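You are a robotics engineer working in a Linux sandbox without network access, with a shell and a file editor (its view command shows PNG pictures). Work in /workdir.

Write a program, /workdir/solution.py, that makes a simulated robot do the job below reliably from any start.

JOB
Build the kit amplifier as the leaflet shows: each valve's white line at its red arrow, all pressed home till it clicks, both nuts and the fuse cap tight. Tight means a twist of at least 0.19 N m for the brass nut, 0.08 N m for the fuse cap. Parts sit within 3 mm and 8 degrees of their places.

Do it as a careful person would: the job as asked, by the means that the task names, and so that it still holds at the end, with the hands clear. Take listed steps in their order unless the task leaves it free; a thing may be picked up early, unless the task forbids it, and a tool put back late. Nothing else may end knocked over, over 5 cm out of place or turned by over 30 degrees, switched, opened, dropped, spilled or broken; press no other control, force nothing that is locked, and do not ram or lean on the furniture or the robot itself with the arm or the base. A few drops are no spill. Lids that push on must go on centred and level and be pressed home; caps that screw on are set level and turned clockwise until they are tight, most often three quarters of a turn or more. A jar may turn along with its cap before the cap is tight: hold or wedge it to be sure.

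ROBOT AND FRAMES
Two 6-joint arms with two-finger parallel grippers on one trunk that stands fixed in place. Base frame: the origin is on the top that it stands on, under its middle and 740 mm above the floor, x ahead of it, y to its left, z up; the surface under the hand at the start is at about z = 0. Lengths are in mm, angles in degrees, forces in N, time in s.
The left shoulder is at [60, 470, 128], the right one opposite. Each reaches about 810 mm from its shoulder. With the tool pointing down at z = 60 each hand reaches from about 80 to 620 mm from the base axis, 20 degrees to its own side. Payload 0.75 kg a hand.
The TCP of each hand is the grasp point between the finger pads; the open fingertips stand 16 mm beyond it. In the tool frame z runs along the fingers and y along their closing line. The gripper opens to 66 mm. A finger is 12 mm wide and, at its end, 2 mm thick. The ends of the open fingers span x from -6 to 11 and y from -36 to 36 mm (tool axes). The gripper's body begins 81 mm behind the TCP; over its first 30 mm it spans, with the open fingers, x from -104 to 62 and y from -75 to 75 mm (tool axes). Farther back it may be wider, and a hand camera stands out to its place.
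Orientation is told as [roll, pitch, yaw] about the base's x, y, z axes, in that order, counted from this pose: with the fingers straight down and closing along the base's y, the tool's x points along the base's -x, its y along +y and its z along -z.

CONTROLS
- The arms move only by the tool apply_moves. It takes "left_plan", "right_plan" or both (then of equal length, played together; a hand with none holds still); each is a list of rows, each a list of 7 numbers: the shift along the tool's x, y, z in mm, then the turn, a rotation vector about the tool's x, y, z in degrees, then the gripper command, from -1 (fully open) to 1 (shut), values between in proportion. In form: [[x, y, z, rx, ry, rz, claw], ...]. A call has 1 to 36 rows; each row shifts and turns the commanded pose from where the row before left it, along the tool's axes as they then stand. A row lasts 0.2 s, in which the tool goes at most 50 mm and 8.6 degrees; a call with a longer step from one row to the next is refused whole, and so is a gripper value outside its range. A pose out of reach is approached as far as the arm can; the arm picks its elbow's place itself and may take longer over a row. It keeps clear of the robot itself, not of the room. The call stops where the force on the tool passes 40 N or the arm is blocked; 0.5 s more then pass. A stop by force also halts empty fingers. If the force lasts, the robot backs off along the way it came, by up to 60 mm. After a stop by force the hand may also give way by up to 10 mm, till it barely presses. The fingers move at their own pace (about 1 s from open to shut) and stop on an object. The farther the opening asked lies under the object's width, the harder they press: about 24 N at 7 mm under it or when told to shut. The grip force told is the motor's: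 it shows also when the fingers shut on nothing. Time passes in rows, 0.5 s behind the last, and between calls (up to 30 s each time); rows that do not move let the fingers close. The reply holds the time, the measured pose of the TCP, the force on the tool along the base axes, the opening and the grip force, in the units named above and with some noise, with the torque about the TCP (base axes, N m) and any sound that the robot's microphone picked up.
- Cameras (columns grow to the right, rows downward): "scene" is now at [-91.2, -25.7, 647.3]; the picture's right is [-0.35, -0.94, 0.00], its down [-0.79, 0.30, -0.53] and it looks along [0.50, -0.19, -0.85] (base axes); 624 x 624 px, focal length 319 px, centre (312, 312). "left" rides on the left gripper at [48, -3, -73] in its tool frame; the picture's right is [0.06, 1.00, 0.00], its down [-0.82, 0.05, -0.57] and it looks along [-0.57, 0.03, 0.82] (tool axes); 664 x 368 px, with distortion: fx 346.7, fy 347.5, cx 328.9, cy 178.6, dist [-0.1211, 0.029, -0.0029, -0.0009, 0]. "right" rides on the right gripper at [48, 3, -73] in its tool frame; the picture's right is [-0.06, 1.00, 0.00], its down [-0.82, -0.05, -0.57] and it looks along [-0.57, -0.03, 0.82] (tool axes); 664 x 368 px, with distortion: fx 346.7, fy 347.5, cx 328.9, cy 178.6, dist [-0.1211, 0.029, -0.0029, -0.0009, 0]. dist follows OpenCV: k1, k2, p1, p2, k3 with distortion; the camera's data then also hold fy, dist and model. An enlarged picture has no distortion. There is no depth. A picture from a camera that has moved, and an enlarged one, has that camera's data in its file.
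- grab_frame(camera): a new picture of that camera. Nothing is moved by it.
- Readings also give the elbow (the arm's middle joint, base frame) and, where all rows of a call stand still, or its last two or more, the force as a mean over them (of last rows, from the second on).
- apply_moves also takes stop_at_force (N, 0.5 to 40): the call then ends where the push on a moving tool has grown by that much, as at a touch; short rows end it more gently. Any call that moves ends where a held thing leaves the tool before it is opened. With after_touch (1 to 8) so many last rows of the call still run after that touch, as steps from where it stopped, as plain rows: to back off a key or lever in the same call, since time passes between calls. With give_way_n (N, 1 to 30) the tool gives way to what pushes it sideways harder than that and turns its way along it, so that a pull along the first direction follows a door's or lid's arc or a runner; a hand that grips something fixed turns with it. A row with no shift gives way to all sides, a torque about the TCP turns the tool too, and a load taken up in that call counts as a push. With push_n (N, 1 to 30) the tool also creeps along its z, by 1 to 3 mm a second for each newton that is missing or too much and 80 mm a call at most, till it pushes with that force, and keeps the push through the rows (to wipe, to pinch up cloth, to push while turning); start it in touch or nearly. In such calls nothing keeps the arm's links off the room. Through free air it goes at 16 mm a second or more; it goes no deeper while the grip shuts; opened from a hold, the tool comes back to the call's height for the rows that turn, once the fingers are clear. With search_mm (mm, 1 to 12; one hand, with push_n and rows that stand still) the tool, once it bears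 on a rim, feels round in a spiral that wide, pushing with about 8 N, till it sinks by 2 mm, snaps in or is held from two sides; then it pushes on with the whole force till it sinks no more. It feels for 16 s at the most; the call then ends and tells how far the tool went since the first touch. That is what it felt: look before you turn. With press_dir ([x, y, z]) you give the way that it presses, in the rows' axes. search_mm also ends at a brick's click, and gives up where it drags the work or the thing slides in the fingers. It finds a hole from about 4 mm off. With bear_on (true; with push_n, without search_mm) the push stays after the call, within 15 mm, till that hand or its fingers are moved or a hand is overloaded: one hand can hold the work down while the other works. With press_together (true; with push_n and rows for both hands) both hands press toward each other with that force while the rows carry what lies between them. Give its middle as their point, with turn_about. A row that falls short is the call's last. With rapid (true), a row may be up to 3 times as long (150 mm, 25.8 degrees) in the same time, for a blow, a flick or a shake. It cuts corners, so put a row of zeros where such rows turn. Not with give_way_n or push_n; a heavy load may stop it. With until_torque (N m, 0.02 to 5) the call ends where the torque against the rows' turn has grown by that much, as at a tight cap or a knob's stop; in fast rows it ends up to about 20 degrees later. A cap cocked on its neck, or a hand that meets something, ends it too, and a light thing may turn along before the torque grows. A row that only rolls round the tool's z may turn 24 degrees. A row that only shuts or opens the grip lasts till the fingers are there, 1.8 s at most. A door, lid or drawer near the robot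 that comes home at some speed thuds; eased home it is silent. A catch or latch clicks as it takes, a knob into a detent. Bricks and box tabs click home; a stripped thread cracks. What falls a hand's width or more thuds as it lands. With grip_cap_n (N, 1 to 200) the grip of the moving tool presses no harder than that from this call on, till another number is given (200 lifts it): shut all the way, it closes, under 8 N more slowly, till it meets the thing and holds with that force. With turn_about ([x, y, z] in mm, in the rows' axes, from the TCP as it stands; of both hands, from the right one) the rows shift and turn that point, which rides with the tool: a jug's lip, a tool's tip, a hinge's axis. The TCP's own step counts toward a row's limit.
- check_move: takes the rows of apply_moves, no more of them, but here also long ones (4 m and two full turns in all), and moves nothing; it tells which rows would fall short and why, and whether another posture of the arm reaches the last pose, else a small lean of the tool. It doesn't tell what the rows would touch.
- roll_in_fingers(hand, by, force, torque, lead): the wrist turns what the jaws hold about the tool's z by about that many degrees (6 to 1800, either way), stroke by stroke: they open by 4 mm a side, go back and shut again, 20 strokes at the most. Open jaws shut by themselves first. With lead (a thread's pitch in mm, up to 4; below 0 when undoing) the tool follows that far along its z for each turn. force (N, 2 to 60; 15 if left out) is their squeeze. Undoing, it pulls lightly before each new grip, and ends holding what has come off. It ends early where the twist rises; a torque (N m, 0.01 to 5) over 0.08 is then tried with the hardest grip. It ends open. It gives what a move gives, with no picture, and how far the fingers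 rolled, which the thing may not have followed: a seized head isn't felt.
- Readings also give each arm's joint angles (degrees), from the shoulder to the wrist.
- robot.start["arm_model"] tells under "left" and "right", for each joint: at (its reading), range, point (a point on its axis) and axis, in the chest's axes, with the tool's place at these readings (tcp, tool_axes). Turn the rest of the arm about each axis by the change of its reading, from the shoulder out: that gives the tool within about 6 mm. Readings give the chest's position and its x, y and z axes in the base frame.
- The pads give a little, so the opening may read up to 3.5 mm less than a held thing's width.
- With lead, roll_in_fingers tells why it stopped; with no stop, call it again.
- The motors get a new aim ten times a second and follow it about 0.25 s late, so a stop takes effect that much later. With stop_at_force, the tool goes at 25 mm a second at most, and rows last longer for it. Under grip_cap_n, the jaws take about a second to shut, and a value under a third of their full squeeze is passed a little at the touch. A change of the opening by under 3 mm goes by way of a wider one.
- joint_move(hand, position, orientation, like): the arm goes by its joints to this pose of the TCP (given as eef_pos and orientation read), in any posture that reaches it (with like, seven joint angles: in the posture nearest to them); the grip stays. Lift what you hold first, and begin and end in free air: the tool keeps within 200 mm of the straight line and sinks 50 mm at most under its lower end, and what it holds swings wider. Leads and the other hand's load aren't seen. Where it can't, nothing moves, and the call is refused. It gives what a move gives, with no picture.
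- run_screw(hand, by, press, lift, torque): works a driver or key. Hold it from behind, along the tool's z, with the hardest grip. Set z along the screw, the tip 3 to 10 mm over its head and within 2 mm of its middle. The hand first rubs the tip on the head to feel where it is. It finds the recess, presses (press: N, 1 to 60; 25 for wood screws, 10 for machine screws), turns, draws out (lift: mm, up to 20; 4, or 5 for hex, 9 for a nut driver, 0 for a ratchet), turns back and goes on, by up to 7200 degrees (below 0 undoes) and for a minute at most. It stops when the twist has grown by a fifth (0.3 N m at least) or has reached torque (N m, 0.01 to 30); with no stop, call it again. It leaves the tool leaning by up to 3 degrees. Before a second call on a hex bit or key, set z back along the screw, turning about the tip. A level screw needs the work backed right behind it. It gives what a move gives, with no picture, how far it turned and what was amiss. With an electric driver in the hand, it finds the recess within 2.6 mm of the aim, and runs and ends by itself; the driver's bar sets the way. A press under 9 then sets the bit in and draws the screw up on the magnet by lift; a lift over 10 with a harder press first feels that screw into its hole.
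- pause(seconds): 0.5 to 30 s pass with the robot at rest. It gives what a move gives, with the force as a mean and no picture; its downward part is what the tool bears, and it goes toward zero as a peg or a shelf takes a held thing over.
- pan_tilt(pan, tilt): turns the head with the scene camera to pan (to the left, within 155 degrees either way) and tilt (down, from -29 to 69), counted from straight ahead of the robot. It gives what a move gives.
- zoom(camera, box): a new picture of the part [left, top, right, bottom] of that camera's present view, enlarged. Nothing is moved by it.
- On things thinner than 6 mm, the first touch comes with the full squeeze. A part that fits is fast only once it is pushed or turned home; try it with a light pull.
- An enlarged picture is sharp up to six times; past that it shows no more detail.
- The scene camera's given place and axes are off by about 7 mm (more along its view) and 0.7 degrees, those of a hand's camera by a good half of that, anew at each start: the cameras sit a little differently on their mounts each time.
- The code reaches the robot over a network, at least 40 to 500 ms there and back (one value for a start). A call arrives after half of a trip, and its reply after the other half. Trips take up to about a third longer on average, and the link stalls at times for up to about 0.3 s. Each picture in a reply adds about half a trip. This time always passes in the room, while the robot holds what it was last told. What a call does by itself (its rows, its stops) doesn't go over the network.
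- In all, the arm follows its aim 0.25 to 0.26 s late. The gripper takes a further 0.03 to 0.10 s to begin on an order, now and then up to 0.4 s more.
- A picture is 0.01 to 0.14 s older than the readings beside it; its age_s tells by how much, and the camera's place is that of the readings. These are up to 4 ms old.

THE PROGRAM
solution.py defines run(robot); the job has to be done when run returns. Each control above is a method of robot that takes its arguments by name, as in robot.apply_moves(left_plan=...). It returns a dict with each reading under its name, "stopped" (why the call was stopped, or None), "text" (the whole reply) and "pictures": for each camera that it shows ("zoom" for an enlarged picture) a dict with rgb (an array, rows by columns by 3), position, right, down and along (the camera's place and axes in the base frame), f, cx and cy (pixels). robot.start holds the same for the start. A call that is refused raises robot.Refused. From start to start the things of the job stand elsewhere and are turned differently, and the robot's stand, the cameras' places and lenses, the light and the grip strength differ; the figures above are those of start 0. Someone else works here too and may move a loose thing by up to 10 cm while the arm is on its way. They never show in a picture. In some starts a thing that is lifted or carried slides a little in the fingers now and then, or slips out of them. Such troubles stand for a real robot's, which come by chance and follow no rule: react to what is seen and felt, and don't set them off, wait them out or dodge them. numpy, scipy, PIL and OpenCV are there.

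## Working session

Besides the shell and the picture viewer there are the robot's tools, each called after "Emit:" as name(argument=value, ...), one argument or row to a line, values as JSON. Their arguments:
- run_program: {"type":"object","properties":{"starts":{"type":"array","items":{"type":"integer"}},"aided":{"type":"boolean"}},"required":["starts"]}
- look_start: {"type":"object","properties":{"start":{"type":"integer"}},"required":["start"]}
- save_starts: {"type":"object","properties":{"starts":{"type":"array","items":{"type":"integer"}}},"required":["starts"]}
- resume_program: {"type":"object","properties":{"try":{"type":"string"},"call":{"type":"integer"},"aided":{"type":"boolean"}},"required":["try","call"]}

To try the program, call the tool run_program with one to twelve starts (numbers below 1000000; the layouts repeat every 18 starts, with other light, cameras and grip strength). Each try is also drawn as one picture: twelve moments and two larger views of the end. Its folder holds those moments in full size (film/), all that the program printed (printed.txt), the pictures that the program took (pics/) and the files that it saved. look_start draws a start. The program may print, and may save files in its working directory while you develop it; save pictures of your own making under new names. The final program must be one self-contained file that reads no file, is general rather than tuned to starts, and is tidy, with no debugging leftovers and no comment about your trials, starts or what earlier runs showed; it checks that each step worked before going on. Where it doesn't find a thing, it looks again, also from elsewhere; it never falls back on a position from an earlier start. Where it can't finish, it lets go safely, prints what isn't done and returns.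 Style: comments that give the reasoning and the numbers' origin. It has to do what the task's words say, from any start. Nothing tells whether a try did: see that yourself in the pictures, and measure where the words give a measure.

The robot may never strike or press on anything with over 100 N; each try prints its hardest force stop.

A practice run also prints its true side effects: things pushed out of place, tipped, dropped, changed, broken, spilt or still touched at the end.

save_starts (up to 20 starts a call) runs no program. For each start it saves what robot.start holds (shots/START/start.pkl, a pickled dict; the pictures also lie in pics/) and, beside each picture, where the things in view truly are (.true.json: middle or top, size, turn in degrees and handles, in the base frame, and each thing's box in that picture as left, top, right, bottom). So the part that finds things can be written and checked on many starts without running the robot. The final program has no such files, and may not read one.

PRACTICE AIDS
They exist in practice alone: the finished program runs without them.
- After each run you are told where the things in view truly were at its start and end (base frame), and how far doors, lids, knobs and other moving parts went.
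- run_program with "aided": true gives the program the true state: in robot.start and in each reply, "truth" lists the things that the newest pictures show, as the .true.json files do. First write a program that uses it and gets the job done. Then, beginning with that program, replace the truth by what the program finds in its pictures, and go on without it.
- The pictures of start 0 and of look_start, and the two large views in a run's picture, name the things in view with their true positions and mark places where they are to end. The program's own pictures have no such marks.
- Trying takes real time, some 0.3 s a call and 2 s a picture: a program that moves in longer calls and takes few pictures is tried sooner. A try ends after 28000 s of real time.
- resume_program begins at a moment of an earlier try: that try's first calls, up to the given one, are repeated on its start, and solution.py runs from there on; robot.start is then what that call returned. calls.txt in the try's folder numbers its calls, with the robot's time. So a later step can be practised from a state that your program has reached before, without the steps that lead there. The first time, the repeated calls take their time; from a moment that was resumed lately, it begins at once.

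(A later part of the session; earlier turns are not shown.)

```bash
cd /workdir; for d in runs/038_start*; do echo "== $d"; grep -E "ROLL|tip|rolled|TROUBLE|SEARCH|PICK" $d/log.txt | cut -c1-220 | head -40; done
```

```text
== runs/038_start1037
  56.7 #39 PICK small valve right at [ 253.5 -331.1   28.5] lean 0 tilt 0 open 39.0 score 0.66
 127.4 #75    ROLL cost 1.0 [ 353.4 -443.6   19.5] lean 15 [-12.7  -4.4   0. ] true-mine [-0.3 -0.4 -0.6] yaw 89 tilt 90 z [-4.0, 25.0]
 137.5 #78      tip [ 355.8 -444.5   27.9] [-2.0, -0.8, 0.1]
 143.9 #81      tip [ 345.4 -447.7   21.2] [2.0, 1.0, 3.6]
 146.4 #82    rolled to [ 342.2 -447.5   10.5]
 153.6 #86    ROLL cost 1.3 [ 347.4 -446.6   19.7] lean 15 [-12.8  -4.2   0. ] true-mine [ 1.8 -0.5  0.2] yaw 82 tilt 90 z [-2.0, 23.0]
 164.1 #89      tip [ 351.4 -447.    27.4] [0.8, -0.1, -0.1]
 173.6 #94      tip [ 340.4 -449.7   21. ] [1.8, 0.3, 5.4]
 176.1 #95    rolled to [ 336.1 -450.3   10.7]
 176.1 #95 TROUBLE SET UP ['deliver', 'advance', 'noisy', 'build', 'run']
 183.4 #108 PICK small valve right at [ 348.8 -449.4   10.1] lean 91 tilt 60 open 25.0 score 0.67
 223.7 #123 PICK small valve right at [  46.4 -214.1   28.5] lean 0 tilt 0 open 39.0 score 0.67
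== runs/038_start1047
  56.3 #39 PICK small valve right at [ 305.2 -303.6   37.5] lean 0 tilt 0 open 39.0 score 0.65
 114.8 #71    ROLL cost 1.9 [ 351.9 -193.5   19.8] lean 15 [ -2.7 -13.2   0. ] true-mine [ 0.6  0.5 -0.8] yaw -92 tilt 90 z [-4.0, 25.0]
 121.8 #74      tip [ 352.5 -191.5   28.3] [-2.1, -1.4, -0.7]
 130.5 #79      tip [ 351.  -205.9   20.3] [0.6, 0.6, 3.3]
 132.9 #80    rolled to [ 349.5 -205.2   10.8]
 132.9 #80 PICK small valve right at [ 349.5 -205.2   10.8] lean 92 tilt 60 open 27.0 score 0.48
 135.8 #83 PICK small valve right at [ 348.9 -198.    13.2] lean 100 tilt 90 open 27.0 score 0.48
 140.9 #86 PICK small valve right at [ 349.8 -196.3   10.8] lean 87 tilt 90 open 25.0 score 0.48
 176.2 #108 PICK small valve right at [ 103.3 -152.1   10.4] lean 90 tilt 45 open 39.0 score 0.48
 232.1 #138 PICK small valve right at [  44.4 -186.6   28.5] lean 0 tilt 12 open 39.0 score 0.48
== runs/038_start1048
  87.7 #42    ROLL cost 0.0 [ 445.3 -281.4   31.6] lean 0 [  0.3 -21.6   0. ] true-mine [-1.2 -1.7  0.9] yaw 92 tilt 87 z [-6.0, 41.0]
  95.7 #45      tip [ 447.  -280.9   38.1] [-0.8, -0.3, -1.6]
 108.5 #51      tip [ 447.1 -298.    36.8] [-0.2, 0.9, 5.8]
 111.3 #52    rolled to [ 445.6 -300.5   17.1]
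 111.3 #52 PICK rectifier valve right at [ 445.6 -300.5   17.1] lean 88 tilt 60 open 55.0 score 0.60
 148.9 #70 PICK rectifier valve right at [  75. -216.   51.] lean 0 tilt 0 open 44.0 score 0.60
== runs/038_start1049
  73.6 #42    ROLL cost 0.3 [ 350.5 -328.9   28.2] lean 0 [  1.1 -13.4   0. ] true-mine [ 1.4  0.3 -0.2] yaw 50 tilt 63 z [-6.0, 44.0]
  80.2 #45      tip [ 352.  -328.3   35.5] [-2.5, -1.3, -0.3]
  89.7 #51      tip [ 350.4 -335.9   29.9] [-2.8, 1.8, 7.3]
  92.1 #52    rolled to [ 351.5 -340.8   19.2]
  92.1 #52 PICK small valve right at [ 351.5 -340.8   19.2] lean 60 tilt 60 open 39.0 score 0.64
 119.1 #69 PICK small valve right at [  45.7 -185.5   28.5] lean 0 tilt 0 open 39.0 score 0.64
 184.0 #112 PICK small valve right at [  14.9 -124.5   28.5] lean 0 tilt 0 open 39.0 score 0.64
 258.5 #154 PICK small valve right at [  45.2 -184.3   28.5] lean 0 tilt 0 open 39.0 score 0.64
 333.8 #196 PICK small valve right at [  12.3 -125.9   28.5] lean 0 tilt 0 open 39.0 score 0.64
 395.6 #234 TROUBLE no way is found to take it to its place ['deliver', 'deliver', 'advance', 'noisy', 'build']
 403.2 #245 PICK small valve right at [  43.3 -184.6   28.5] lean 0 tilt 0 open 39.0 score 0.64
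 483.0 #290 PICK small valve right at [  15.6 -125.8   28.5] lean 0 tilt 0 open 39.0 score 0.64
 569.1 #334 PICK small valve right at [  73.6 -124.1   28.5] lean 0 tilt 0 open 39.0 score 0.64
 644.6 #375 PICK small valve right at [  15.1 -125.6   28.5] lean 0 tilt 0 open 39.0 score 0.64
 722.0 #418 PICK small valve right at [  75.1 -122.4   28.5] lean 0 tilt 0 open 39.0 score 0.64
 797.2 #462 TROUBLE no way is found to take it to its place ['deliver', 'deliver', 'advance', 'noisy', 'build']
 805.0 #473 PICK small valve right at [  13.6 -123.6   28.5] lean 0 tilt 0 open 39.0 score 0.64
 881.6 #517 PICK small valve right at [  42.9 -185.1   28.5] lean 0 tilt 0 open 39.0 score 0.64
 960.6 #564 PICK small valve right at [  15.2 -123.4   28.5] lean 0 tilt 0 open 39.0 score 0.64
1037.4 #611 PICK small valve right at [  13.9 -185.    28.5] lean 0 tilt 0 open 39.0 score 0.64
1112.4 #651 PICK small valve right at [  74.8 -124.7   28.5] lean 0 tilt 0 open 39.0 score 0.64
1196.5 #698 TROUBLE no way is found to take it to its place ['deliver', 'deliver', 'advance', 'noisy', 'build']
1201.6 #709 PICK small valve right at [  14.9 -154.2   28.5] lean 0 tilt 0 open 39.0 score 0.64
1276.8 #753 PICK small valve right at [ 104.  -123.9   28.5] lean 0 tilt 0 open 39.0 score 0.64
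1347.8 #797 PICK small valve right at [  44.7 -155.    28.5] lean 0 tilt 0 open 39.0 score 0.64
1409.1 #839 PICK small valve right at [ 135.  -214.1   28.5] lean 0 tilt 0 open 39.0 score 0.64
1472.2 #879 PICK small valve right at [ 496.4 -398.5   28.5] lean 0 tilt 0 open 39.0 score 0.64
1548.8 #920 TROUBLE no way is found to take it to its place ['deliver', 'deliver', 'advance', 'noisy', 'build']
1554.1 #931 PICK small valve right at [  45.7 -122.2   28.5] lean 0 tilt 0 open 39.0 score 0.64
1634.7 #974 PICK small valve right at [  76.3 -181.5   28.5] lean 0 tilt 0 open 39.0 score 0.64
1719.4 #1023 PICK small valve right at [ 557.3 -454.2   28.5] lean 0 tilt 0 open 39.0 score 0.64
1792.0 #1070 PICK small valve right at [ 374.1 -485.5   28.5] lean 0 tilt 0 open 39.0 score 0.64
1849.2 #1107 PICK small valve right at [ 278.4 -187.9   10.3] lean 90 tilt 45 open 39.0 score 0.56
1913.5 #1143 PICK small valve right at [  74.1 -184.5   28.5] lean 0 tilt 0 open 39.0 score 0.56
1990.5 #1187 PICK small valve right at [  74.4 -123.3   28.5] lean 0 tilt 0 open 39.0 score 0.56
2062.6 #1226 PICK small valve right at [  14.2 -214.3   28.5] lean 0 tilt 0 open 39.0 score 0.56
== runs/038_start1052
  57.4 #39 PICK capacitor left at [414.2 327.2  29. ] lean 0 tilt 12 open 46.0 score 0.87
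 103.0 #61 TROUBLE the capacitor stands askew ['confirm', 'mount', 'deliver', 'deliver', 'advance']
 108.0 #72 PICK capacitor left at [401.3  24.7  79.1] lean 4 tilt 12 open 46.0 score 0.87
 149.2 #97    ROLL cost 0.3 [162.1 333.8  25.7] lean 0 [16.6  7.6 -0. ] true-mine [-3.7 -1.7  0.3] yaw -100 tilt 90 z [-6.0, 34.0]
 155.9 #100      tip [165.  330.   33.4] [0.0, -3.2, -1.5]
 161.4 #102      tip [181.5 340.2  26.5] [-1.0, 3.0, 13.1]
 163.9 #103    rolled to [176.7 340.5  13.5]
 163.9 #103 PICK capacitor left at [176.7 340.5  13.5] lean 90 tilt 45 open 46.0 score 0.80
 190.4 #118 PICK capacitor right at [  16.2 -218.6   29. ] lean 0 tilt 0 open 46.0 score 0.80
== runs/038_start1055
  52.3 #39 PICK small valve right at [ 255.  -329.7   28.5] lean 0 tilt 0 open 39.0 score 0.62
 118.3 #74    ROLL cost 1.0 [ 354.5 -444.1   19.3] lean 15 [-12.7  -4.5   0. ] true-mine [-0.9  1.  -0.4] yaw 89 tilt 90 z [-4.0, 25.0]
 127.3 #77      tip [ 357.  -443.9   28.3] [-2.8, -0.4, -2.6]
 135.6 #82      tip [ 345.6 -448.5   20.9] [3.3, -0.5, 3.0]
 137.9 #83    rolled to [ 343.3 -448.    10.3]
 143.5 #87    rolled to [ 347.9 -448.    11. ]
 143.5 #87 TROUBLE SET UP ['deliver', 'advance', 'noisy', 'build', 'run']
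 147.1 #98 PICK small valve right at [ 349.6 -447.2   10. ] lean 90 tilt 60 open 25.0 score 0.63
 189.1 #118 PICK small valve right at [  45.9 -216.1   28.5] lean 0 tilt 0 open 39.0 score 0.63
 250.4 #154 PICK small valve right at [  45.7 -155.5   28.5] lean 0 tilt 0 open 39.0 score 0.63
== runs/038_start1073
  54.7 #39 PICK small valve right at [ 252.6 -329.8   28.5] lean 0 tilt 0 open 39.0 score 0.68
 116.3 #69    ROLL cost 1.0 [ 344.1 -445.7   19.4] lean 15 [12.7  4.4 -0. ] true-mine [-2.  -0.7 -0.5] yaw 89 tilt 90 z [-4.0, 25.0]
 125.3 #72      tip [ 347.3 -445.7   27.8] [-2.0, 0.9, -1.2]
 130.1 #74      tip [ 361.6 -440.1   21.3] [4.3, 1.0, 3.5]
 132.4 #75    rolled to [ 355.4 -441.8   10.4]
 138.0 #78    ROLL cost 0.9 [ 353.9 -442.2   19.8] lean 15 [12.7  4.4 -0. ] true-mine [-2.8 -1.2 -0.8] yaw 89 tilt 90 z [-2.0, 22.0]
 147.5 #81      tip [ 357.6 -441.4   28.3] [2.6, -0.4, -1.4]
 153.6 #84      tip [ 370.5 -438.    20.7] [2.7, -0.4, 3.2]
 155.9 #85    rolled to [ 365.2 -438.3   10.8]
 161.5 #89    rolled to [ 363.1 -437.4   11.8]
 161.5 #89 TROUBLE SET UP ['deliver', 'advance', 'noisy', 'build', 'run']
 174.3 #103    ROLL cost 0.4 [ 369.  -437.4   19.5] lean 15 [-13.4  -0.4   0. ] true-mine [-1.9 -0.4 -0.5] yaw 84 tilt 90 z [-4.0, 25.0]
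 182.8 #106      tip [ 371.8 -438.4   27.7] [2.0, 0.6, -0.8]
 192.3 #112      tip [ 355.9 -437.9   18.2] [0.6, 0.8, 0.0]
 194.7 #113    rolled to [ 357.1 -437.7   10.5]
 194.7 #113 PICK small valve right at [ 357.1 -437.7   10.5] lean 92 tilt 60 open 25.0 score 0.65
 202.5 #115 PICK small valve right at [ 345.1 -439.1   10.8] lean 92 tilt 60 open 25.0 score 0.65
 239.5 #139 PICK small valve right at [  45.  -218.9   28.5] lean 0 tilt 0 open 39.0 score 0.65
```

```bash
cd /workdir; diff -ru tmp/src_c17b src | grep -v "^Only" | head -330
```

```text
diff -ru tmp/src_c17b/38_finding.py src/38_finding.py
--- tmp/src_c17b/38_finding.py	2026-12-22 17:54:50.910787080 +0000
+++ src/38_finding.py	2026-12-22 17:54:50.928264729 +0000
@@ -140,6 +140,7 @@
 
     def __init__(self, kind, pose, score=0.0):
         self.kind, self.pose, self.score = kind, pose, score
+        self.first_seen = self.centre
         self.marked = self.strained = self.clicked = False
         self.place = self.seat = None
         # The degrees by which it has been screwed down, and the twists felt on the way.
diff -ru tmp/src_c17b/60_bench.py src/60_bench.py
--- tmp/src_c17b/60_bench.py	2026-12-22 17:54:50.911648000 +0000
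+++ src/60_bench.py	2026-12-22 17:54:50.928879279 +0000
@@ -244,6 +244,9 @@
         self.wall = min([self.wall] + [part.centre[1] - 75 for part in found])
         return found
 
+    def was_missed(self, part):
+        return any(kind is part.kind and length(at - part.centre) < 20 for kind, at in self.missed)
+
     def cluttered(self, points):
         """How much unexplained detail the scene camera saw at some points, from 0 to 1."""
         return self.mosaic.sample(self.mosaic.project(points), self.clutter)[..., 0]
@@ -274,8 +277,10 @@
             view = self.look_from_above(middle)
             if view is not None:
                 zone = np.repeat(middle[:2], 2) + (-130, 130, -130, 130)
-                if self.adopt([view], {kind: 1}, zone, middle[2] - 14):
-                    return
+                while self.adopt([view], {kind: 1}, zone, middle[2] - 14):
+                    if not self.was_missed(self.loose[-1]):
+                        return
+                    self.lookalikes.append(self.loose.pop())
                 near = level & (length(spots - middle) < 110) & self.in_sight(view, spots)
             near[0] = True
             spots = spots[~near]
@@ -285,9 +290,12 @@
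         self.lookalikes.remove(doubted[0])
         self.loose.append(doubted[0])
 
+    def nearer_arm(self, point):
+        return min(self.arms, key=lambda arm: length(arm.shoulder - point))
+
     def look_from_above(self, point):
         """A hand's picture of a point from 230 mm away; None if no hand has a clear view."""
-        arm = min(self.arms, key=lambda arm: length(arm.shoulder - point))
+        arm = self.nearer_arm(point)
         # The camera looks between the fingers at this point of the tool frame.
         aim = put(arm.mount, 230 * unit(np.array([0, -0.2, 1])))
         tilts = np.array([turn(1, tilt) for tilt in (0, 20, -20, 40)])
diff -ru tmp/src_c17b/70_plan.py src/70_plan.py
--- tmp/src_c17b/70_plan.py	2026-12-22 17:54:50.911607780 +0000
+++ src/70_plan.py	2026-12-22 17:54:50.929641189 +0000
@@ -181,6 +181,24 @@
                  + length(tools - arm.pose)[..., :3].sum(-1) / 300 + 0.2 * (1 - tools[..., :3, 0] @ arm.pose[:3, 0]))
         return costs.min(), grasps[cheapest(costs)]
 
+    def roll(self, arm, part):
+        """For rolling a lying part toward its freer side: (cost, tool pose with the shut fingertips
+        30 degrees behind its crest, their stroke)."""
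+        def gap(way):
+            return min(solid.gap(put(part.pose, self.kind.points) + way).min() for solid in solids)
+
+        solids, radius = self.bench.obstacles(part), np.interp(self.kind.height / 2, *self.kind.profile.T[::-1])
+        across = radius / 2 * unit(np.cross(part.pose[:3, 2], EZ))
+        across = max((across, -across), key=gap)
+        tilts = np.array([turn(1, tilt) for tilt in (0, 15, 30)])
+        tools = (shift(*part.centre - across + 0.87 * radius * EZ) @ SPINS[::3, None, None] @ tilts[:, None]
+                 @ SPINS[::3] @ TOOL_DOWN @ shift(z=-16)).reshape(-1, 4, 4)
+        # With their width along the part, the fingertips keep it straight.
+        costs = (self.bench.strain(arm, tools) + self.room(tools, 0, part, False)[0]
+                 + 10 * (1 + tools[:, 2, 2]) + 3 * abs(tools[:, :3, 0] @ unit(across)))
+        # A part rolls half as far as its crest is drawn: this ends with the fingertips just past that.
+        return costs.min(), tools[costs.argmin()], 2.6 * across
+
     def spots(self, radius):
         """Bare places of a radius on the table, and what each costs."""
         bench = self.bench
diff -ru tmp/src_c17b/75_handling.py src/75_handling.py
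--- tmp/src_c17b/75_handling.py	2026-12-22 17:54:50.912468890 +0000
+++ src/75_handling.py	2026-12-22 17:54:50.929730359 +0000
@@ -79,8 +79,8 @@
         """Looks round for a part that may have been moved. What has shown a little like it at the
         old place gets one more look, from another side, and is then known as something else."""
         bench, kind = self.bench, part.kind
-        again = any(other is kind and length(at - part.centre) < 20 for other, at in bench.missed)
-        bench.missed.append((kind, part.centre))
+        again = bench.was_missed(part)
+        bench.missed += [(kind, part.centre), (kind, part.first_seen)]
         bench.loose.remove(part)
         if again:
             bench.lookalikes.append(part)
@@ -89,6 +89,20 @@
         if not found and not again:
             (bench.loose if glimpsed else bench.lookalikes).append(part)
 
+    def roll_clear(self, part):
+        """Rolls a lying part away from what leaves no room for a finger beside it."""
+        bench, arm = self.bench, self.arm
+        if bench.look_from_above(part.centre) is None or not self.locate(part):
+            return
+        cost, tool, way = Planner(bench, part.kind).roll(arm, part)
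+        if cost < 100:
+            arm.jaws(0)
+            bench.travel(arm, lifted(tool, 20))
+            arm.dip(tool, 16 * EZ, 8, 2.5)
+            arm.line(shift(*way) @ lifted(tool, -2.5), 2, touching=True)
+            arm.undip(25)
+            part.pose = shift(*way / 2) @ part.pose
+
     def pick(self, part, grasp, opening):
         """Takes a part up. Returns False, hands empty, if its grasp has to be chosen anew."""
         bench, arm, kind = self.bench, self.arm, part.kind
diff -ru tmp/src_c17b/80_job.py src/80_job.py
--- tmp/src_c17b/80_job.py	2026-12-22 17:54:50.911590740 +0000
+++ src/80_job.py	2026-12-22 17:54:50.929938759 +0000
@@ -117,8 +117,15 @@
 
     def deliver(self, part, place, way):
         """Takes a part to its place, by way of the table where it needs another hand or grasp."""
+        def lying():
+            return not part.upright and all(arm.load is not part for arm in bench.arms)
+
         bench, kind = self.bench, part.kind
         for moves in range(16):
+            if np.isinf(way[0]) and lying() and moves < 4:
+                Handler(bench, bench.nearer_arm(part.centre)).roll_clear(part)
+                way = Planner(bench, kind).best(part, place, bench.arms)
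+                continue
             if np.isinf(way[0]) or moves > 9 and not way[1].load:
                 break
             _, arm, grasp, opening, stand = way
@@ -132,7 +139,7 @@
                 return
             direct = not arm.load or part.marked or kind not in KEYED
             way = Planner(bench, kind).best(part, place, [arm] if arm.load else bench.arms, direct)
-        if not part.upright and all(arm.load is not part for arm in bench.arms):
+        if lying():
             # What was taken for a fallen part may be something else.
             bench.loose.remove(part)
             bench.lookalikes.append(part)
```

```bash
cd /workdir; sed -n '1,140p' runs/038_start1049/log.txt | cut -c1-240; echo ...; tail -40 runs/038_start1049/log.txt | cut -c1-240
```

```text
   9.2 #7    chassis scene sup 0.86 hits 547 [-5.9 -2.5 12.5 -0.4 -1.  -0.8]  () 
  14.2 #9    chassis left sup 0.79 hits 420 [  6.5   0.6 -19.3   1.9  -0.2  -2.6]  () 
  17.9 #11    chassis left sup 0.84 hits 446 [ 6.7  8.3  1.4  0.2 -0.5  0. ]  () 
  21.7 #13    chassis left sup 0.74 hits 413 [ 6.4 -7.1 -0.  -0.2  0.   0.1]  () 
  25.4 #15    chassis left sup 0.80 hits 408 [-0.4 -0.7  0.2  0.  -0.1 -0. ]  () 
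  28.5 #17    chassis left sup 0.79 hits 409 [-0.2  0.6  0.1  0.1 -0.   0. ]  () 
  36.3 #20    chassis right sup 0.79 hits 407 [-18.   21.    5.3   2.7   1.7  -1. ]  () 
  39.8 #22    chassis right sup 0.85 hits 389 [-1.6 -2.4  0.3  0.   0.   0.1]  () 
  43.6 #24    chassis right sup 0.78 hits 371 [ 2.2  0.2  1.5  0.  -0.3 -0.2]  () 
  47.3 #26    chassis right sup 0.75 hits 340 [-0.3 -0.4  0.2  0.1 -0.1  0. ]  () 
  50.4 #28    chassis right sup 0.71 hits 331 [ 0.2  0.   0.4  0.  -0.1  0. ]  () 
  54.3 #29 SURVEY
  54.3 #31    chassis scene sup 0.85 hits 539 [ 0.3 -2.  -0.1 -0.  -0.   1.4]  () 
  54.3 #39    missing [] racks 3 leaflets 2 fallen ['small valve', 'power valve', 'small valve'] min score 0.56
  73.6 #42    look locate 0.59 moved(tool) [-0.8 -0.5  0.1] turn 1.9 w 66.1 true-mine [1.4 0.3 0.3] yaw 50 tilt 63 z [-6.0, 44.0]
  73.6 #42    ROLL cost 0.3 [ 350.5 -328.9   28.2] lean 0 [  1.1 -13.4   0. ] true-mine [ 1.4  0.3 -0.2] yaw 50 tilt 63 z [-6.0, 44.0]
  80.2 #45      tip [ 352.  -328.3   35.5] [-2.5, -1.3, -0.3]
  87.1 #50      dip(6) -0.0 miss [0.4 0.6]  F [-2.5, -0.1, 1.4] [0.09, -0.05, -0.04] w 0.3 
  89.7 #51      tip [ 350.4 -335.9   29.9] [-2.8, 1.8, 7.3]
  92.1 #52    rolled to [ 351.5 -340.8   19.2]
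  92.1 #52 PICK small valve right at [ 351.5 -340.8   19.2] lean 60 tilt 60 open 39.0 score 0.64
  94.3 #54    look locate 0.60 moved(tool) [0.6 2.4 0.2] turn 0.4 w 38.9 true-mine [1.6 0.6 0.1] yaw 66 tilt 63 z [-7.0, 45.0]
 103.0 #62    look check_hold 0.55 moved(tool) [0.2 0.1 0.1] turn 0.4 w 19.7 true-mine [1.7 1.  0.6] yaw 66 tilt 63 z [18.0, 70.0]
 103.0 #62    hold [ 0.1  0.   0.1 -0.3  0.4  0. ] true-mine [1.7 1.  0.6] yaw 66 tilt 63 z [18.0, 70.0]
 103.0 #62    line False
 103.0 #62 SET DOWN [  45. -185.    0.]
 112.4 #65    look check_hold 0.53 moved(tool) [-0.4 -0.1  0.3] turn 0.3 w 19.7 true-mine [ 0.8 -0.3  1. ] yaw 42 tilt 3 z [17.0, 75.0]
 112.4 #65    hold [-0.3 -0.1  0.2  0.  -0.3  0. ] true-mine [ 0.8 -0.3  1. ] yaw 42 tilt 3 z [17.0, 75.0]
 116.4 #67      dip(2) -1.0 miss [ 0.3 -0.2]  F [0.6, 0.4, 1.7] [-0.05, 0.09, 0.03] w 19.7 
 119.1 #69 PICK small valve right at [  45.7 -185.5   28.5] lean 0 tilt 0 open 39.0 score 0.64
 123.3 #71    look locate 0.70 moved(tool) [1.4 0.6 0. ] turn 0.0 w 38.6 true-mine [ 1.2 -1.2  0.5] yaw 42 tilt 0 z [0.0, 57.0]
 133.3 #78    look check_hold 0.64 moved(tool) [-0.1 -0.3 -0.1] turn 0.8 w 19.7 true-mine [ 0.5  0.7 -0.3] yaw 42 tilt 2 z [189.0, 248.0]
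 133.3 #78    hold [-0.1 -0.1 -0.1  0.8 -0.1  0. ] true-mine [ 0.5  0.7 -0.3] yaw 42 tilt 2 z [189.0, 248.0]
 133.3 #79    look find_line 0.28 moved(tool) [-0.2 -0.1 -0. ] turn 0.1 w 19.7 true-mine [ 1.5  0.9 -0.3] yaw 42 tilt 2 z [189.0, 248.0]
 133.3 #79      contrast max 0 at 214 -> (None, False)
 137.9 #81    look check_hold 0.63 moved(tool) [ 0.8  0.5 -0.1] turn 1.0 w 19.7 true-mine [ 1.3  0.9 -0. ] yaw 42 tilt 1 z [189.0, 247.0]
 137.9 #81    hold [ 0.2  0.2  0.1  0.4 -0.1 -0. ] true-mine [0.6 0.8 0.2] yaw 42 tilt 1 z [189.0, 247.0]
 137.9 #82    look find_line 0.34 moved(tool) [ 4.1 12.8  0.5] turn 0.1 w 19.7 true-mine [12.  -6.4  0.6] yaw 42 tilt 1 z [189.0, 247.0]
 137.9 #82      contrast max 2 at 110 -> (None, False)
 142.5 #84    look check_hold 0.66 moved(tool) [ 0.   0.2 -0. ] turn 0.6 w 19.7 true-mine [0.7 0.6 0.8] yaw 42 tilt 1 z [189.0, 246.0]
 142.5 #84    hold [ 0.2  0.2  0.  -0.2 -0.6 -0. ] true-mine [0.7 0.6 0.8] yaw 42 tilt 1 z [189.0, 246.0]
 142.5 #85    look find_line 0.37 moved(tool) [-13.6  -3.8  -0.2] turn 0.0 w 19.7 true-mine [10.6 -9.5  0.8] yaw 42 tilt 1 z [189.0, 246.0]
 142.5 #85      contrast max 5 at 2 -> (None, False)
 151.6 #88    look check_hold 0.66 moved(tool) [-0.1 -0.2 -0. ] turn 0.2 w 19.7 true-mine [1.2 0.7 0.6] yaw 42 tilt 1 z [188.0, 246.0]
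 151.6 #88    hold [-0.1 -0.3 -0.  -0.1 -0.1  0. ] true-mine [1.2 0.7 0.6] yaw 42 tilt 1 z [188.0, 246.0]
 151.6 #89    look find_line 0.36 moved(tool) [  4.2 -13.2  -0. ] turn 0.2 w 19.7 true-mine [12.2 -8.7  0.8] yaw 42 tilt 1 z [188.0, 246.0]
 151.6 #89      contrast max 4 at 260 -> (None, False)
 155.1 #91    look check_hold 0.67 moved(tool) [ 0.2  0.  -0. ] turn 0.1 w 19.7 true-mine [1.5 0.7 0.7] yaw 43 tilt 1 z [188.0, 246.0]
 155.1 #91    hold [ 0.2  0.  -0.   0.1  0.   0. ] true-mine [1.5 0.7 0.7] yaw 43 tilt 1 z [188.0, 246.0]
 155.1 #92    look find_line 0.50 moved(tool) [-0.  0. -0.] turn 0.0 w 19.7 true-mine [1.4 0.7 0.6] yaw 43 tilt 1 z [188.0, 246.0]
 155.1 #92      contrast max 0 at 172 -> (None, False)
 157.6 #94    look find_line 0.63 moved(tool) [-0.2 -0.2 -0.2] turn 0.2 w 19.7 true-mine [1.6 0.4 0.2] yaw 42 tilt 1 z [187.0, 245.0]
 157.6 #94      contrast max 1 at 211 -> (None, False)
 161.2 #96    look find_line 0.45 moved(tool) [-9.9 -8.6 -0.3] turn 0.1 w 19.7 true-mine [-10.6  -5.4   0.3] yaw 43 tilt 2 z [187.0, 246.0]
 161.2 #96      contrast max 7 at 78 -> (None, False)
 163.4 #98    look check_hold 0.64 moved(tool) [-0.4  0.4 -0.1] turn 0.3 w 19.7 true-mine [1.1 1.  0.9] yaw 43 tilt 1 z [188.0, 245.0]
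 163.4 #98    hold [-0.3  0.3 -0.1 -0.2 -0.2 -0. ] true-mine [1.1 1.  0.9] yaw 43 tilt 1 z [188.0, 245.0]
 163.4 #99    look find_line 0.36 moved(tool) [ 0.1 -0.2 -0.2] turn 0.1 w 19.7 true-mine [ 0.9  1.  -0.3] yaw 43 tilt 1 z [188.0, 245.0]
 163.4 #99      contrast max -1 at 64 -> (None, False)
 167.2 #101    look find_line 0.37 moved(tool) [-0.2  0.2 -0. ] turn 0.1 w 19.7 true-mine [0.9 0.5 0.7] yaw 43 tilt 1 z [188.0, 245.0]
 167.2 #101      contrast max 4 at 356 -> (None, False)
 169.5 #103    look find_line 0.33 moved(tool) [ -3.5 -13.7  -0.4] turn 0.1 w 19.7 true-mine [10.6 -9.7 -0.3] yaw 42 tilt 1 z [188.0, 246.0]
 169.5 #103      contrast max 3 at 301 -> (None, False)
 169.5 #103    line False
 169.5 #103 SET DOWN [  15. -125.    0.]
 173.7 #105    look check_hold 0.70 moved(tool) [ 0.2 -0.3  0.1] turn 0.1 w 19.7 true-mine [ 0.3 -1.   0.6] yaw 42 tilt 1 z [12.0, 70.0]
 173.7 #105    hold [ 0.2 -0.3  0.1 -0.1  0.1  0. ] true-mine [ 0.3 -1.   0.6] yaw 42 tilt 1 z [12.0, 70.0]
 180.9 #110      dip(5) -0.4 miss [ 0.2 -0.5]  F [0.7, -1.4, 2.5] [-0.07, 0.03, 0.07] w 19.7 
 184.0 #112 PICK small valve right at [  14.9 -124.5   28.5] lean 0 tilt 0 open 39.0 score 0.64
 185.4 #114    look locate 0.72 moved(tool) [ 0.5 -0.5  0. ] turn 0.0 w 38.7 true-mine [ 0.6 -1.3  0.5] yaw 42 tilt 0 z [0.0, 57.0]
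 195.7 #121    look check_hold 0.65 moved(tool) [0.1 0.2 0.1] turn 0.9 w 19.4 true-mine [0.1 0.5 0.1] yaw 43 tilt 0 z [190.0, 248.0]
 195.7 #121    hold [ 0.4  0.1  0.1 -0.1 -0.9 -0. ] true-mine [0.1 0.5 0.1] yaw 43 tilt 0 z [190.0, 248.0]
 195.7 #122    look find_line 0.55 moved(tool) [-0.9 -0.4 -0.4] turn 0.2 w 19.4 true-mine [ 1.  -0.1 -0.3] yaw 43 tilt 0 z [190.0, 248.0]
 195.7 #122      contrast max 3 at 357 -> (None, False)
 200.2 #124    look find_line 0.21 moved(tool) [ 0.2 -0.  -0.1] turn 0.1 w 19.4 true-mine [ 0.9  0.6 -0.3] yaw 42 tilt 1 z [189.0, 247.0]
 202.5 #126    look check_hold 0.63 moved(tool) [ 0.9 -0.1  0.1] turn 0.7 w 19.4 true-mine [ 1.9  0.5 -0.4] yaw 43 tilt 1 z [189.0, 247.0]
 202.5 #126    hold [ 0.6 -0.1  0.2  0.4 -0.   0. ] true-mine [ 1.5  0.4 -0.3] yaw 43 tilt 1 z [189.0, 247.0]
 202.5 #127    look find_line 0.30 moved(tool) [ 4.1 14.5  0.1] turn 0.0 w 19.4 true-mine [ 12.4 -10.1  -0.3] yaw 43 tilt 1 z [189.0, 247.0]
 202.5 #127      contrast max 4 at 120 -> (None, False)
 207.1 #129    look check_hold 0.63 moved(tool) [-0.5 -0.3 -0. ] turn 0.4 w 19.4 true-mine [ 0.7  0.2 -0.3] yaw 43 tilt 1 z [189.0, 247.0]
 207.1 #129    hold [-0.3 -0.2 -0.2  0.4 -0.   0. ] true-mine [ 0.7 -0.  -0.5] yaw 43 tilt 1 z [189.0, 247.0]
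 207.1 #130    look find_line 0.22 moved(tool) [-0.6 -0.2  0.1] turn 0.1 w 19.4 true-mine [ 0.8  0.6 -0.4] yaw 43 tilt 1 z [189.0, 247.0]
 216.9 #133    look check_hold 0.66 moved(tool) [ 0.1  0.2 -0. ] turn 0.7 w 19.4 true-mine [ 0.6 -0.1  0.3] yaw 43 tilt 1 z [190.0, 248.0]
 216.9 #133    hold [ 0.1 -0.  -0.  -0.7  0.1 -0. ] true-mine [ 0.6 -0.1  0.3] yaw 43 tilt 1 z [190.0, 248.0]
 216.9 #134    look find_line 0.17 moved(tool) [ 9.3 -1.4  0.3] turn 0.1 w 19.4 true-mine [-6.8 -5.8  0.4] yaw 43 tilt 1 z [190.0, 248.0]
 227.6 #137    look check_hold 0.69 moved(tool) [-0.2 -0.  -0.1] turn 0.3 w 19.4 true-mine [ 1.   0.1 -0.5] yaw 42 tilt 1 z [190.0, 248.0]
 227.6 #137    hold [-0.2 -0.1 -0.1 -0.3 -0.1  0. ] true-mine [ 1.   0.1 -0.5] yaw 42 tilt 1 z [190.0, 248.0]
 227.6 #138    look find_line 0.23 moved(tool) [6.4 4.4 0.2] turn 0.1 w 19.4 true-mine [-5.4 -4.4 -0.4] yaw 42 tilt 1 z [190.0, 248.0]
 230.9 #140    look check_hold 0.66 moved(tool) [ 0.3 -0.1 -0.1] turn 0.6 w 19.4 true-mine [ 1.6 -0.2 -0.5] yaw 43 tilt 1 z [189.0, 247.0]
 230.9 #140    hold [ 0.2 -0.1 -0.1  0.3  0.5  0. ] true-mine [ 1.6 -0.2 -0.5] yaw 43 tilt 1 z [189.0, 247.0]
 230.9 #141    look find_line 0.49 moved(tool) [-0.1 -0.4  0.1] turn 0.1 w 19.4 true-mine [ 1.8  0.1 -0.4] yaw 43 tilt 1 z [189.0, 247.0]
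 230.9 #141      contrast max 4 at 228 -> (None, False)
 237.7 #143    look find_line 0.19 moved(tool) [-0.9  0.6  0. ] turn 0.0 w 19.4 true-mine [0.8 0.3 0.2] yaw 43 tilt 1 z [190.0, 247.0]
 239.8 #145    look check_hold 0.60 moved(tool) [-0.2  0.3 -0.1] turn 0.6 w 19.4 true-mine [ 0.3  0.8 -0.2] yaw 43 tilt 1 z [190.0, 247.0]
 239.8 #145    hold [-0.1  0.2 -0.1 -0.1 -0.6 -0. ] true-mine [ 0.3  0.8 -0.2] yaw 43 tilt 1 z [190.0, 247.0]
 239.8 #146    look find_line 0.45 moved(tool) [-1.1  0.6 -0.2] turn 0.1 w 19.4 true-mine [ 1.2  0.  -0.3] yaw 43 tilt 1 z [190.0, 248.0]
 239.8 #146      contrast max -1 at 84 -> (None, False)
 244.3 #148    look find_line 0.27 moved(tool) [ 0.5 -0.2  0.1] turn 0.2 w 19.4 true-mine [ 1.9  1.1 -0.2] yaw 43 tilt 1 z [190.0, 248.0]
 244.3 #148      contrast max 2 at 176 -> (None, False)
 244.3 #148    line False
 244.3 #148 SET DOWN [  45. -185.    0.]
 251.9 #150    look check_hold 0.66 moved(tool) [0.1 0.2 0. ] turn 0.1 w 19.4 true-mine [-0.1 -0.7  0.2] yaw 43 tilt 1 z [15.0, 73.0]
 251.9 #150    hold [ 0.1  0.1  0.  -0.1 -0.1 -0. ] true-mine [-0.1 -0.7  0.2] yaw 43 tilt 1 z [15.0, 73.0]
 255.6 #152      dip(2) 0.4 miss [ 0.2 -0. ]  F [-0.1, -1.5, 7.8] [-0.19, 0.04, -0.01] w 19.4 
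 258.5 #154 PICK small valve right at [  45.2 -184.3   28.5] lean 0 tilt 0 open 39.0 score 0.64
 260.3 #156    look locate 0.71 moved(tool) [ 0.2 -0.5  0. ] turn 0.0 w 38.7 true-mine [ 0.6 -0.7  0.5] yaw 42 tilt 0 z [0.0, 57.0]
 270.3 #163    look check_hold 0.65 moved(tool) [ 0.7  0.2 -0.1] turn 0.7 w 19.8 true-mine [ 0.6  1.1 -0.8] yaw 42 tilt 0 z [192.0, 249.0]
 270.3 #163    hold [ 0.9  0.2 -0.1  0.1 -0.7 -0. ] true-mine [ 0.6  1.1 -0.8] yaw 42 tilt 0 z [192.0, 249.0]
 270.3 #164    look find_line 0.22 moved(tool) [-1.1  0.4  0.1] turn 0.1 w 19.8 true-mine [ 1.6  0.7 -0.8] yaw 42 tilt 0 z [192.0, 249.0]
 272.6 #166    look check_hold 0.62 moved(tool) [-0.4  0.  -0. ] turn 0.4 w 19.8 true-mine [ 0.6  1.  -0.1] yaw 42 tilt 1 z [190.0, 248.0]
 272.6 #166    hold [-0.3  0.  -0.  -0.  -0.4  0. ] true-mine [ 0.6  1.  -0.1] yaw 42 tilt 1 z [190.0, 248.0]
 272.6 #167    look find_line 0.40 moved(tool) [-0.5  0.   0.3] turn 0.1 w 19.8 true-mine [0.8 0.6 0.2] yaw 42 tilt 1 z [190.0, 248.0]
 272.6 #167      contrast max 1 at 61 -> (None, False)
 276.9 #169    look find_line 0.31 moved(tool) [ 9.  11.3  0.2] turn 0.1 w 19.8 true-mine [12.  -9.4 -0.2] yaw 43 tilt 1 z [190.0, 248.0]
 276.9 #169      contrast max 4 at 141 -> (None, False)
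 283.7 #171    look check_hold 0.68 moved(tool) [ 0.  -0.1 -0.1] turn 0.2 w 19.8 true-mine [ 0.8  0.  -0.8] yaw 42 tilt 2 z [188.0, 246.0]
 283.7 #171    hold [-0.  -0.1 -0.1 -0.1  0.1 -0. ] true-mine [ 0.8  0.  -0.8] yaw 42 tilt 2 z [188.0, 246.0]
 283.7 #172    look find_line 0.34 moved(tool) [ -4.7 -13.9   0.1] turn 0.0 w 19.8 true-mine [11.8 -9.7 -0.6] yaw 42 tilt 2 z [188.0, 246.0]
 283.7 #172      contrast max 4 at 301 -> (None, False)
 292.8 #175    look check_hold 0.67 moved(tool) [ 0.6 -0.5 -0. ] turn 0.5 w 19.8 true-mine [ 1.8 -0.2  0.2] yaw 43 tilt 2 z [189.0, 246.0]
 292.8 #175    hold [ 0.7 -0.4 -0.   0.2 -0.4  0. ] true-mine [ 1.8 -0.2  0.2] yaw 43 tilt 2 z [189.0, 246.0]
 292.8 #176    look find_line 0.53 moved(tool) [-0.1 -0.2 -0. ] turn 0.2 w 19.8 true-mine [ 1.8 -0.   0.1] yaw 43 tilt 2 z [189.0, 247.0]
 292.8 #176      contrast max 2 at 227 -> (None, False)
 300.3 #178    look find_line 0.52 moved(tool) [-0.7  0.3  0.2] turn 0.3 w 19.8 true-mine [-0.2  0.9 -0.2] yaw 43 tilt 2 z [188.0, 246.0]
 300.3 #178      contrast max 1 at 342 -> (None, False)
 304.0 #180    look find_line 0.40 moved(tool) [-1.1  1.  -0.1] turn 0.1 w 19.8 true-mine [ 1.5  0.2 -0.2] yaw 43 tilt 2 z [188.0, 246.0]
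 304.0 #180      contrast max -1 at 60 -> (None, False)
 306.1 #182    look find_line 0.28 moved(tool) [-1.5 12.8  0.1] turn 0.1 w 19.8 true-mine [10.3 -7.8 -0.6] yaw 42 tilt 2 z [188.0, 246.0]
 306.1 #182      contrast max 4 at 101 -> (None, False)
 309.4 #184    look check_hold 0.64 moved(tool) [ 0.1  0.7 -0. ] turn 0.1 w 19.8 true-mine [ 1.8  0.1 -0.8] yaw 43 tilt 2 z [188.0, 247.0]
 309.4 #184    hold [ 0.1  0.3  0.1 -0.5 -0.1  0. ] true-mine [ 1.9  0.4 -0.7] yaw 43 tilt 2 z [188.0, 247.0]
 309.4 #185    look find_line 0.59 moved(tool) [ 0.  -0.4 -0.1] turn 0.2 w 19.8 true-mine [ 2.   0.7 -0.8] yaw 43 tilt 2 z [188.0, 247.0]
 309.4 #185      contrast max 4 at 171 -> (None, False)
 312.6 #187    look find_line 0.33 moved(tool) [-0.2 -0.3  0.2] turn 0.1 w 19.8 true-mine [ 1.3  0.2 -0.2] yaw 42 tilt 2 z [188.0, 246.0]
 312.6 #187      contrast max 2 at 195 -> (None, False)
 314.9 #189    look find_line 0.29 moved(tool) [6.9 3.2 0.2] turn 0.0 w 19.8 true-mine [-5.3 -5.5 -0.7] yaw 43 tilt 2 z [189.0, 247.0]
 314.9 #189      contrast max 28 at 248 -> (None, False)
 314.9 #189    line False
 314.9 #189 SET DOWN [  15. -125.    0.]
 327.2 #192    look check_hold 0.69 moved(tool) [-0.6 -0.2  0.1] turn 0.4 w 19.8 true-mine [ 0.5 -1.  -0.1] yaw 43 tilt 2 z [12.0, 70.0]
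...
2051.9 #1220      contrast max 2 at 353 -> (None, False)
2051.9 #1220    line False
2051.9 #1220 SET DOWN [  15. -215.    0.]
2056.3 #1222    look check_hold 0.61 moved(tool) [-0.3 -0.1 -0.1] turn 0.2 w 19.4 true-mine [-0.2 -1.3  0.2] yaw -82 tilt 2 z [11.0, 69.0]
2056.3 #1222    hold [-0.3 -0.2 -0.1 -0.1  0.  -0. ] true-mine [-0.2 -1.3  0.2] yaw -82 tilt 2 z [11.0, 69.0]
2059.7 #1224      dip(2) 0.1 miss [-0.8  0.6]  F [1.4, -4.6, 7.5] [0.0, 0.05, 0.02] w 19.4 
2062.6 #1226 PICK small valve right at [  14.2 -214.3   28.5] lean 0 tilt 0 open 39.0 score 0.56
2065.4 #1228    look locate 0.69 moved(tool) [-0.2 -0.2  0. ] turn 0.0 w 38.7 true-mine [ 0.8 -1.5  0.4] yaw -84 tilt 0 z [0.0, 57.0]
2076.3 #1236    look check_hold 0.61 moved(tool) [-0.2  0.1  0.1] turn 0.8 w 19.7 true-mine [ 0.5  0.2 -0.3] yaw -84 tilt 0 z [194.0, 251.0]
2076.3 #1236    hold [ 0.   0.1  0.1  0.  -0.8  0. ] true-mine [ 0.5  0.2 -0.3] yaw -84 tilt 0 z [194.0, 251.0]
2076.3 #1237    look find_line 0.20 moved(tool) [ 0.2 -0.1 -0.1] turn 0.1 w 19.7 true-mine [ 0.5  0.4 -0.4] yaw -84 tilt 0 z [194.0, 251.0]
2078.9 #1239    look check_hold 0.64 moved(tool) [0.7 0.2 0.1] turn 0.7 w 19.7 true-mine [ 1.1 -0.2 -0.5] yaw -84 tilt 0 z [191.0, 248.0]
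2078.9 #1239    hold [ 0.8  0.2  0.1  0.1 -0.7  0. ] true-mine [ 1.1 -0.2 -0.5] yaw -84 tilt 0 z [191.0, 248.0]
2078.9 #1240    look find_line 0.15 moved(tool) [-7.7  0.6 -0. ] turn 0.1 w 19.7 true-mine [-5.3 -4.5 -0.4] yaw -84 tilt 0 z [191.0, 248.0]
2082.2 #1242    look check_hold 0.61 moved(tool) [-0.5  0.   0.1] turn 0.4 w 19.7 true-mine [ 0.1  0.5 -0.1] yaw -84 tilt 2 z [190.0, 248.0]
2082.2 #1242    hold [-0.6 -0.   0.1 -0.1  0.4  0. ] true-mine [ 0.1  0.5 -0.1] yaw -84 tilt 2 z [190.0, 248.0]
2082.2 #1243    look find_line 0.34 moved(tool) [0.1 0.1 0.1] turn 0.1 w 19.7 true-mine [0.2 0.6 0. ] yaw -84 tilt 2 z [190.0, 248.0]
2082.2 #1243      contrast max 0 at 10 -> (None, False)
2086.1 #1245    look find_line 0.33 moved(tool) [-5.5  6.  -0.2] turn 0.1 w 19.7 true-mine [-4.5 -6.8 -0. ] yaw -84 tilt 1 z [191.0, 249.0]
2086.1 #1245      contrast max 29 at 155 -> (np.float64(153.96386017693425), False)
2088.2 #1247    look check_hold 0.65 moved(tool) [ 0.2 -0.2 -0.1] turn 0.5 w 19.7 true-mine [ 1.  -0.  -0.2] yaw -84 tilt 1 z [191.0, 249.0]
2088.2 #1247    hold [ 0.  -0.2 -0.1  0.   0.5 -0. ] true-mine [ 1.  -0.  -0.2] yaw -84 tilt 1 z [191.0, 249.0]
2088.2 #1248    look find_line 0.45 moved(tool) [ 0.1 -0.5 -0. ] turn 0.2 w 19.7 true-mine [ 1.3  0.4 -0.2] yaw -84 tilt 1 z [191.0, 249.0]
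2088.2 #1248      contrast max 110 at 186 -> (np.float64(186.17675930241955), False)
2090.8 #1250    look find_line 0.34 moved(tool) [-0.2 -0.4  0.1] turn 0.2 w 19.7 true-mine [ 1.3 -0.2  0.4] yaw -84 tilt 1 z [190.0, 247.0]
2090.8 #1250      contrast max 105 at 186 -> (np.float64(186.1275512783019), True)
2090.8 #1250    line True
2090.8 #1250 MOUNT small valve [35. -8.]
2096.7 #1252    look check_hold 0.62 moved(tool) [-0.6  0.2  0.1] turn 1.5 w 19.7 true-mine [ 0.2  0.5 -0.5] yaw 1 tilt 1 z [65.0, 122.0]
2096.7 #1252    hold [-0.2  0.2  0.1 -0.2 -1.5  0. ] true-mine [ 0.2  0.5 -0.5] yaw 1 tilt 1 z [65.0, 122.0]
2096.7 #1253    chassis right sup 0.69 hits 56 [-0.   0.1  0.1 -0.   0.   0. ]  (False,) False
2106.5 #1260      dip(7) -4.6 miss [1.  0.4] [-0.3  0.3  2.6 -0.4  0.2  0.4] F [-1.6, -1.8, -3.6] [0.16, -0.03, -0.03] w 19.7 
2108.1 #1261       [apply_moves] heard: snap
2108.1 #1261      lower -2 [-0.1  0.7  0.6  0.5 -0.1  0.2] F [1.2, 0.4, -3.2] [0.09, 0.09, 0.03] w 19.7 
2108.1 #1261    inserted True ['snap', 'snap'] tool lean 2
2111.2 #1264    chassis right sup 0.81 hits 152 [-0.1  0.3  0.3 -0.   0.   0. ]  () 
2111.2 #1265    look confirm 0.64 moved(tool) [0.3 0.3 0. ] turn 1.0 w 38.4 true-mine [-0.1  0.5  1. ] yaw 0 tilt 0 z [51.0, 108.0]
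2111.2 #1265    mounted true-mine [-0.4  0.3  1. ] yaw -0 tilt 0 z [51.0, 108.0] likeness 0.58
2115.8 #1267 END small valve true-mine [-0.2  0.   1. ] yaw 1 tilt 0 z [51.0, 108.0]
2115.8 #1267 END small valve true-mine [-0.4  0.3  1. ] yaw -0 tilt 0 z [51.0, 108.0]
```

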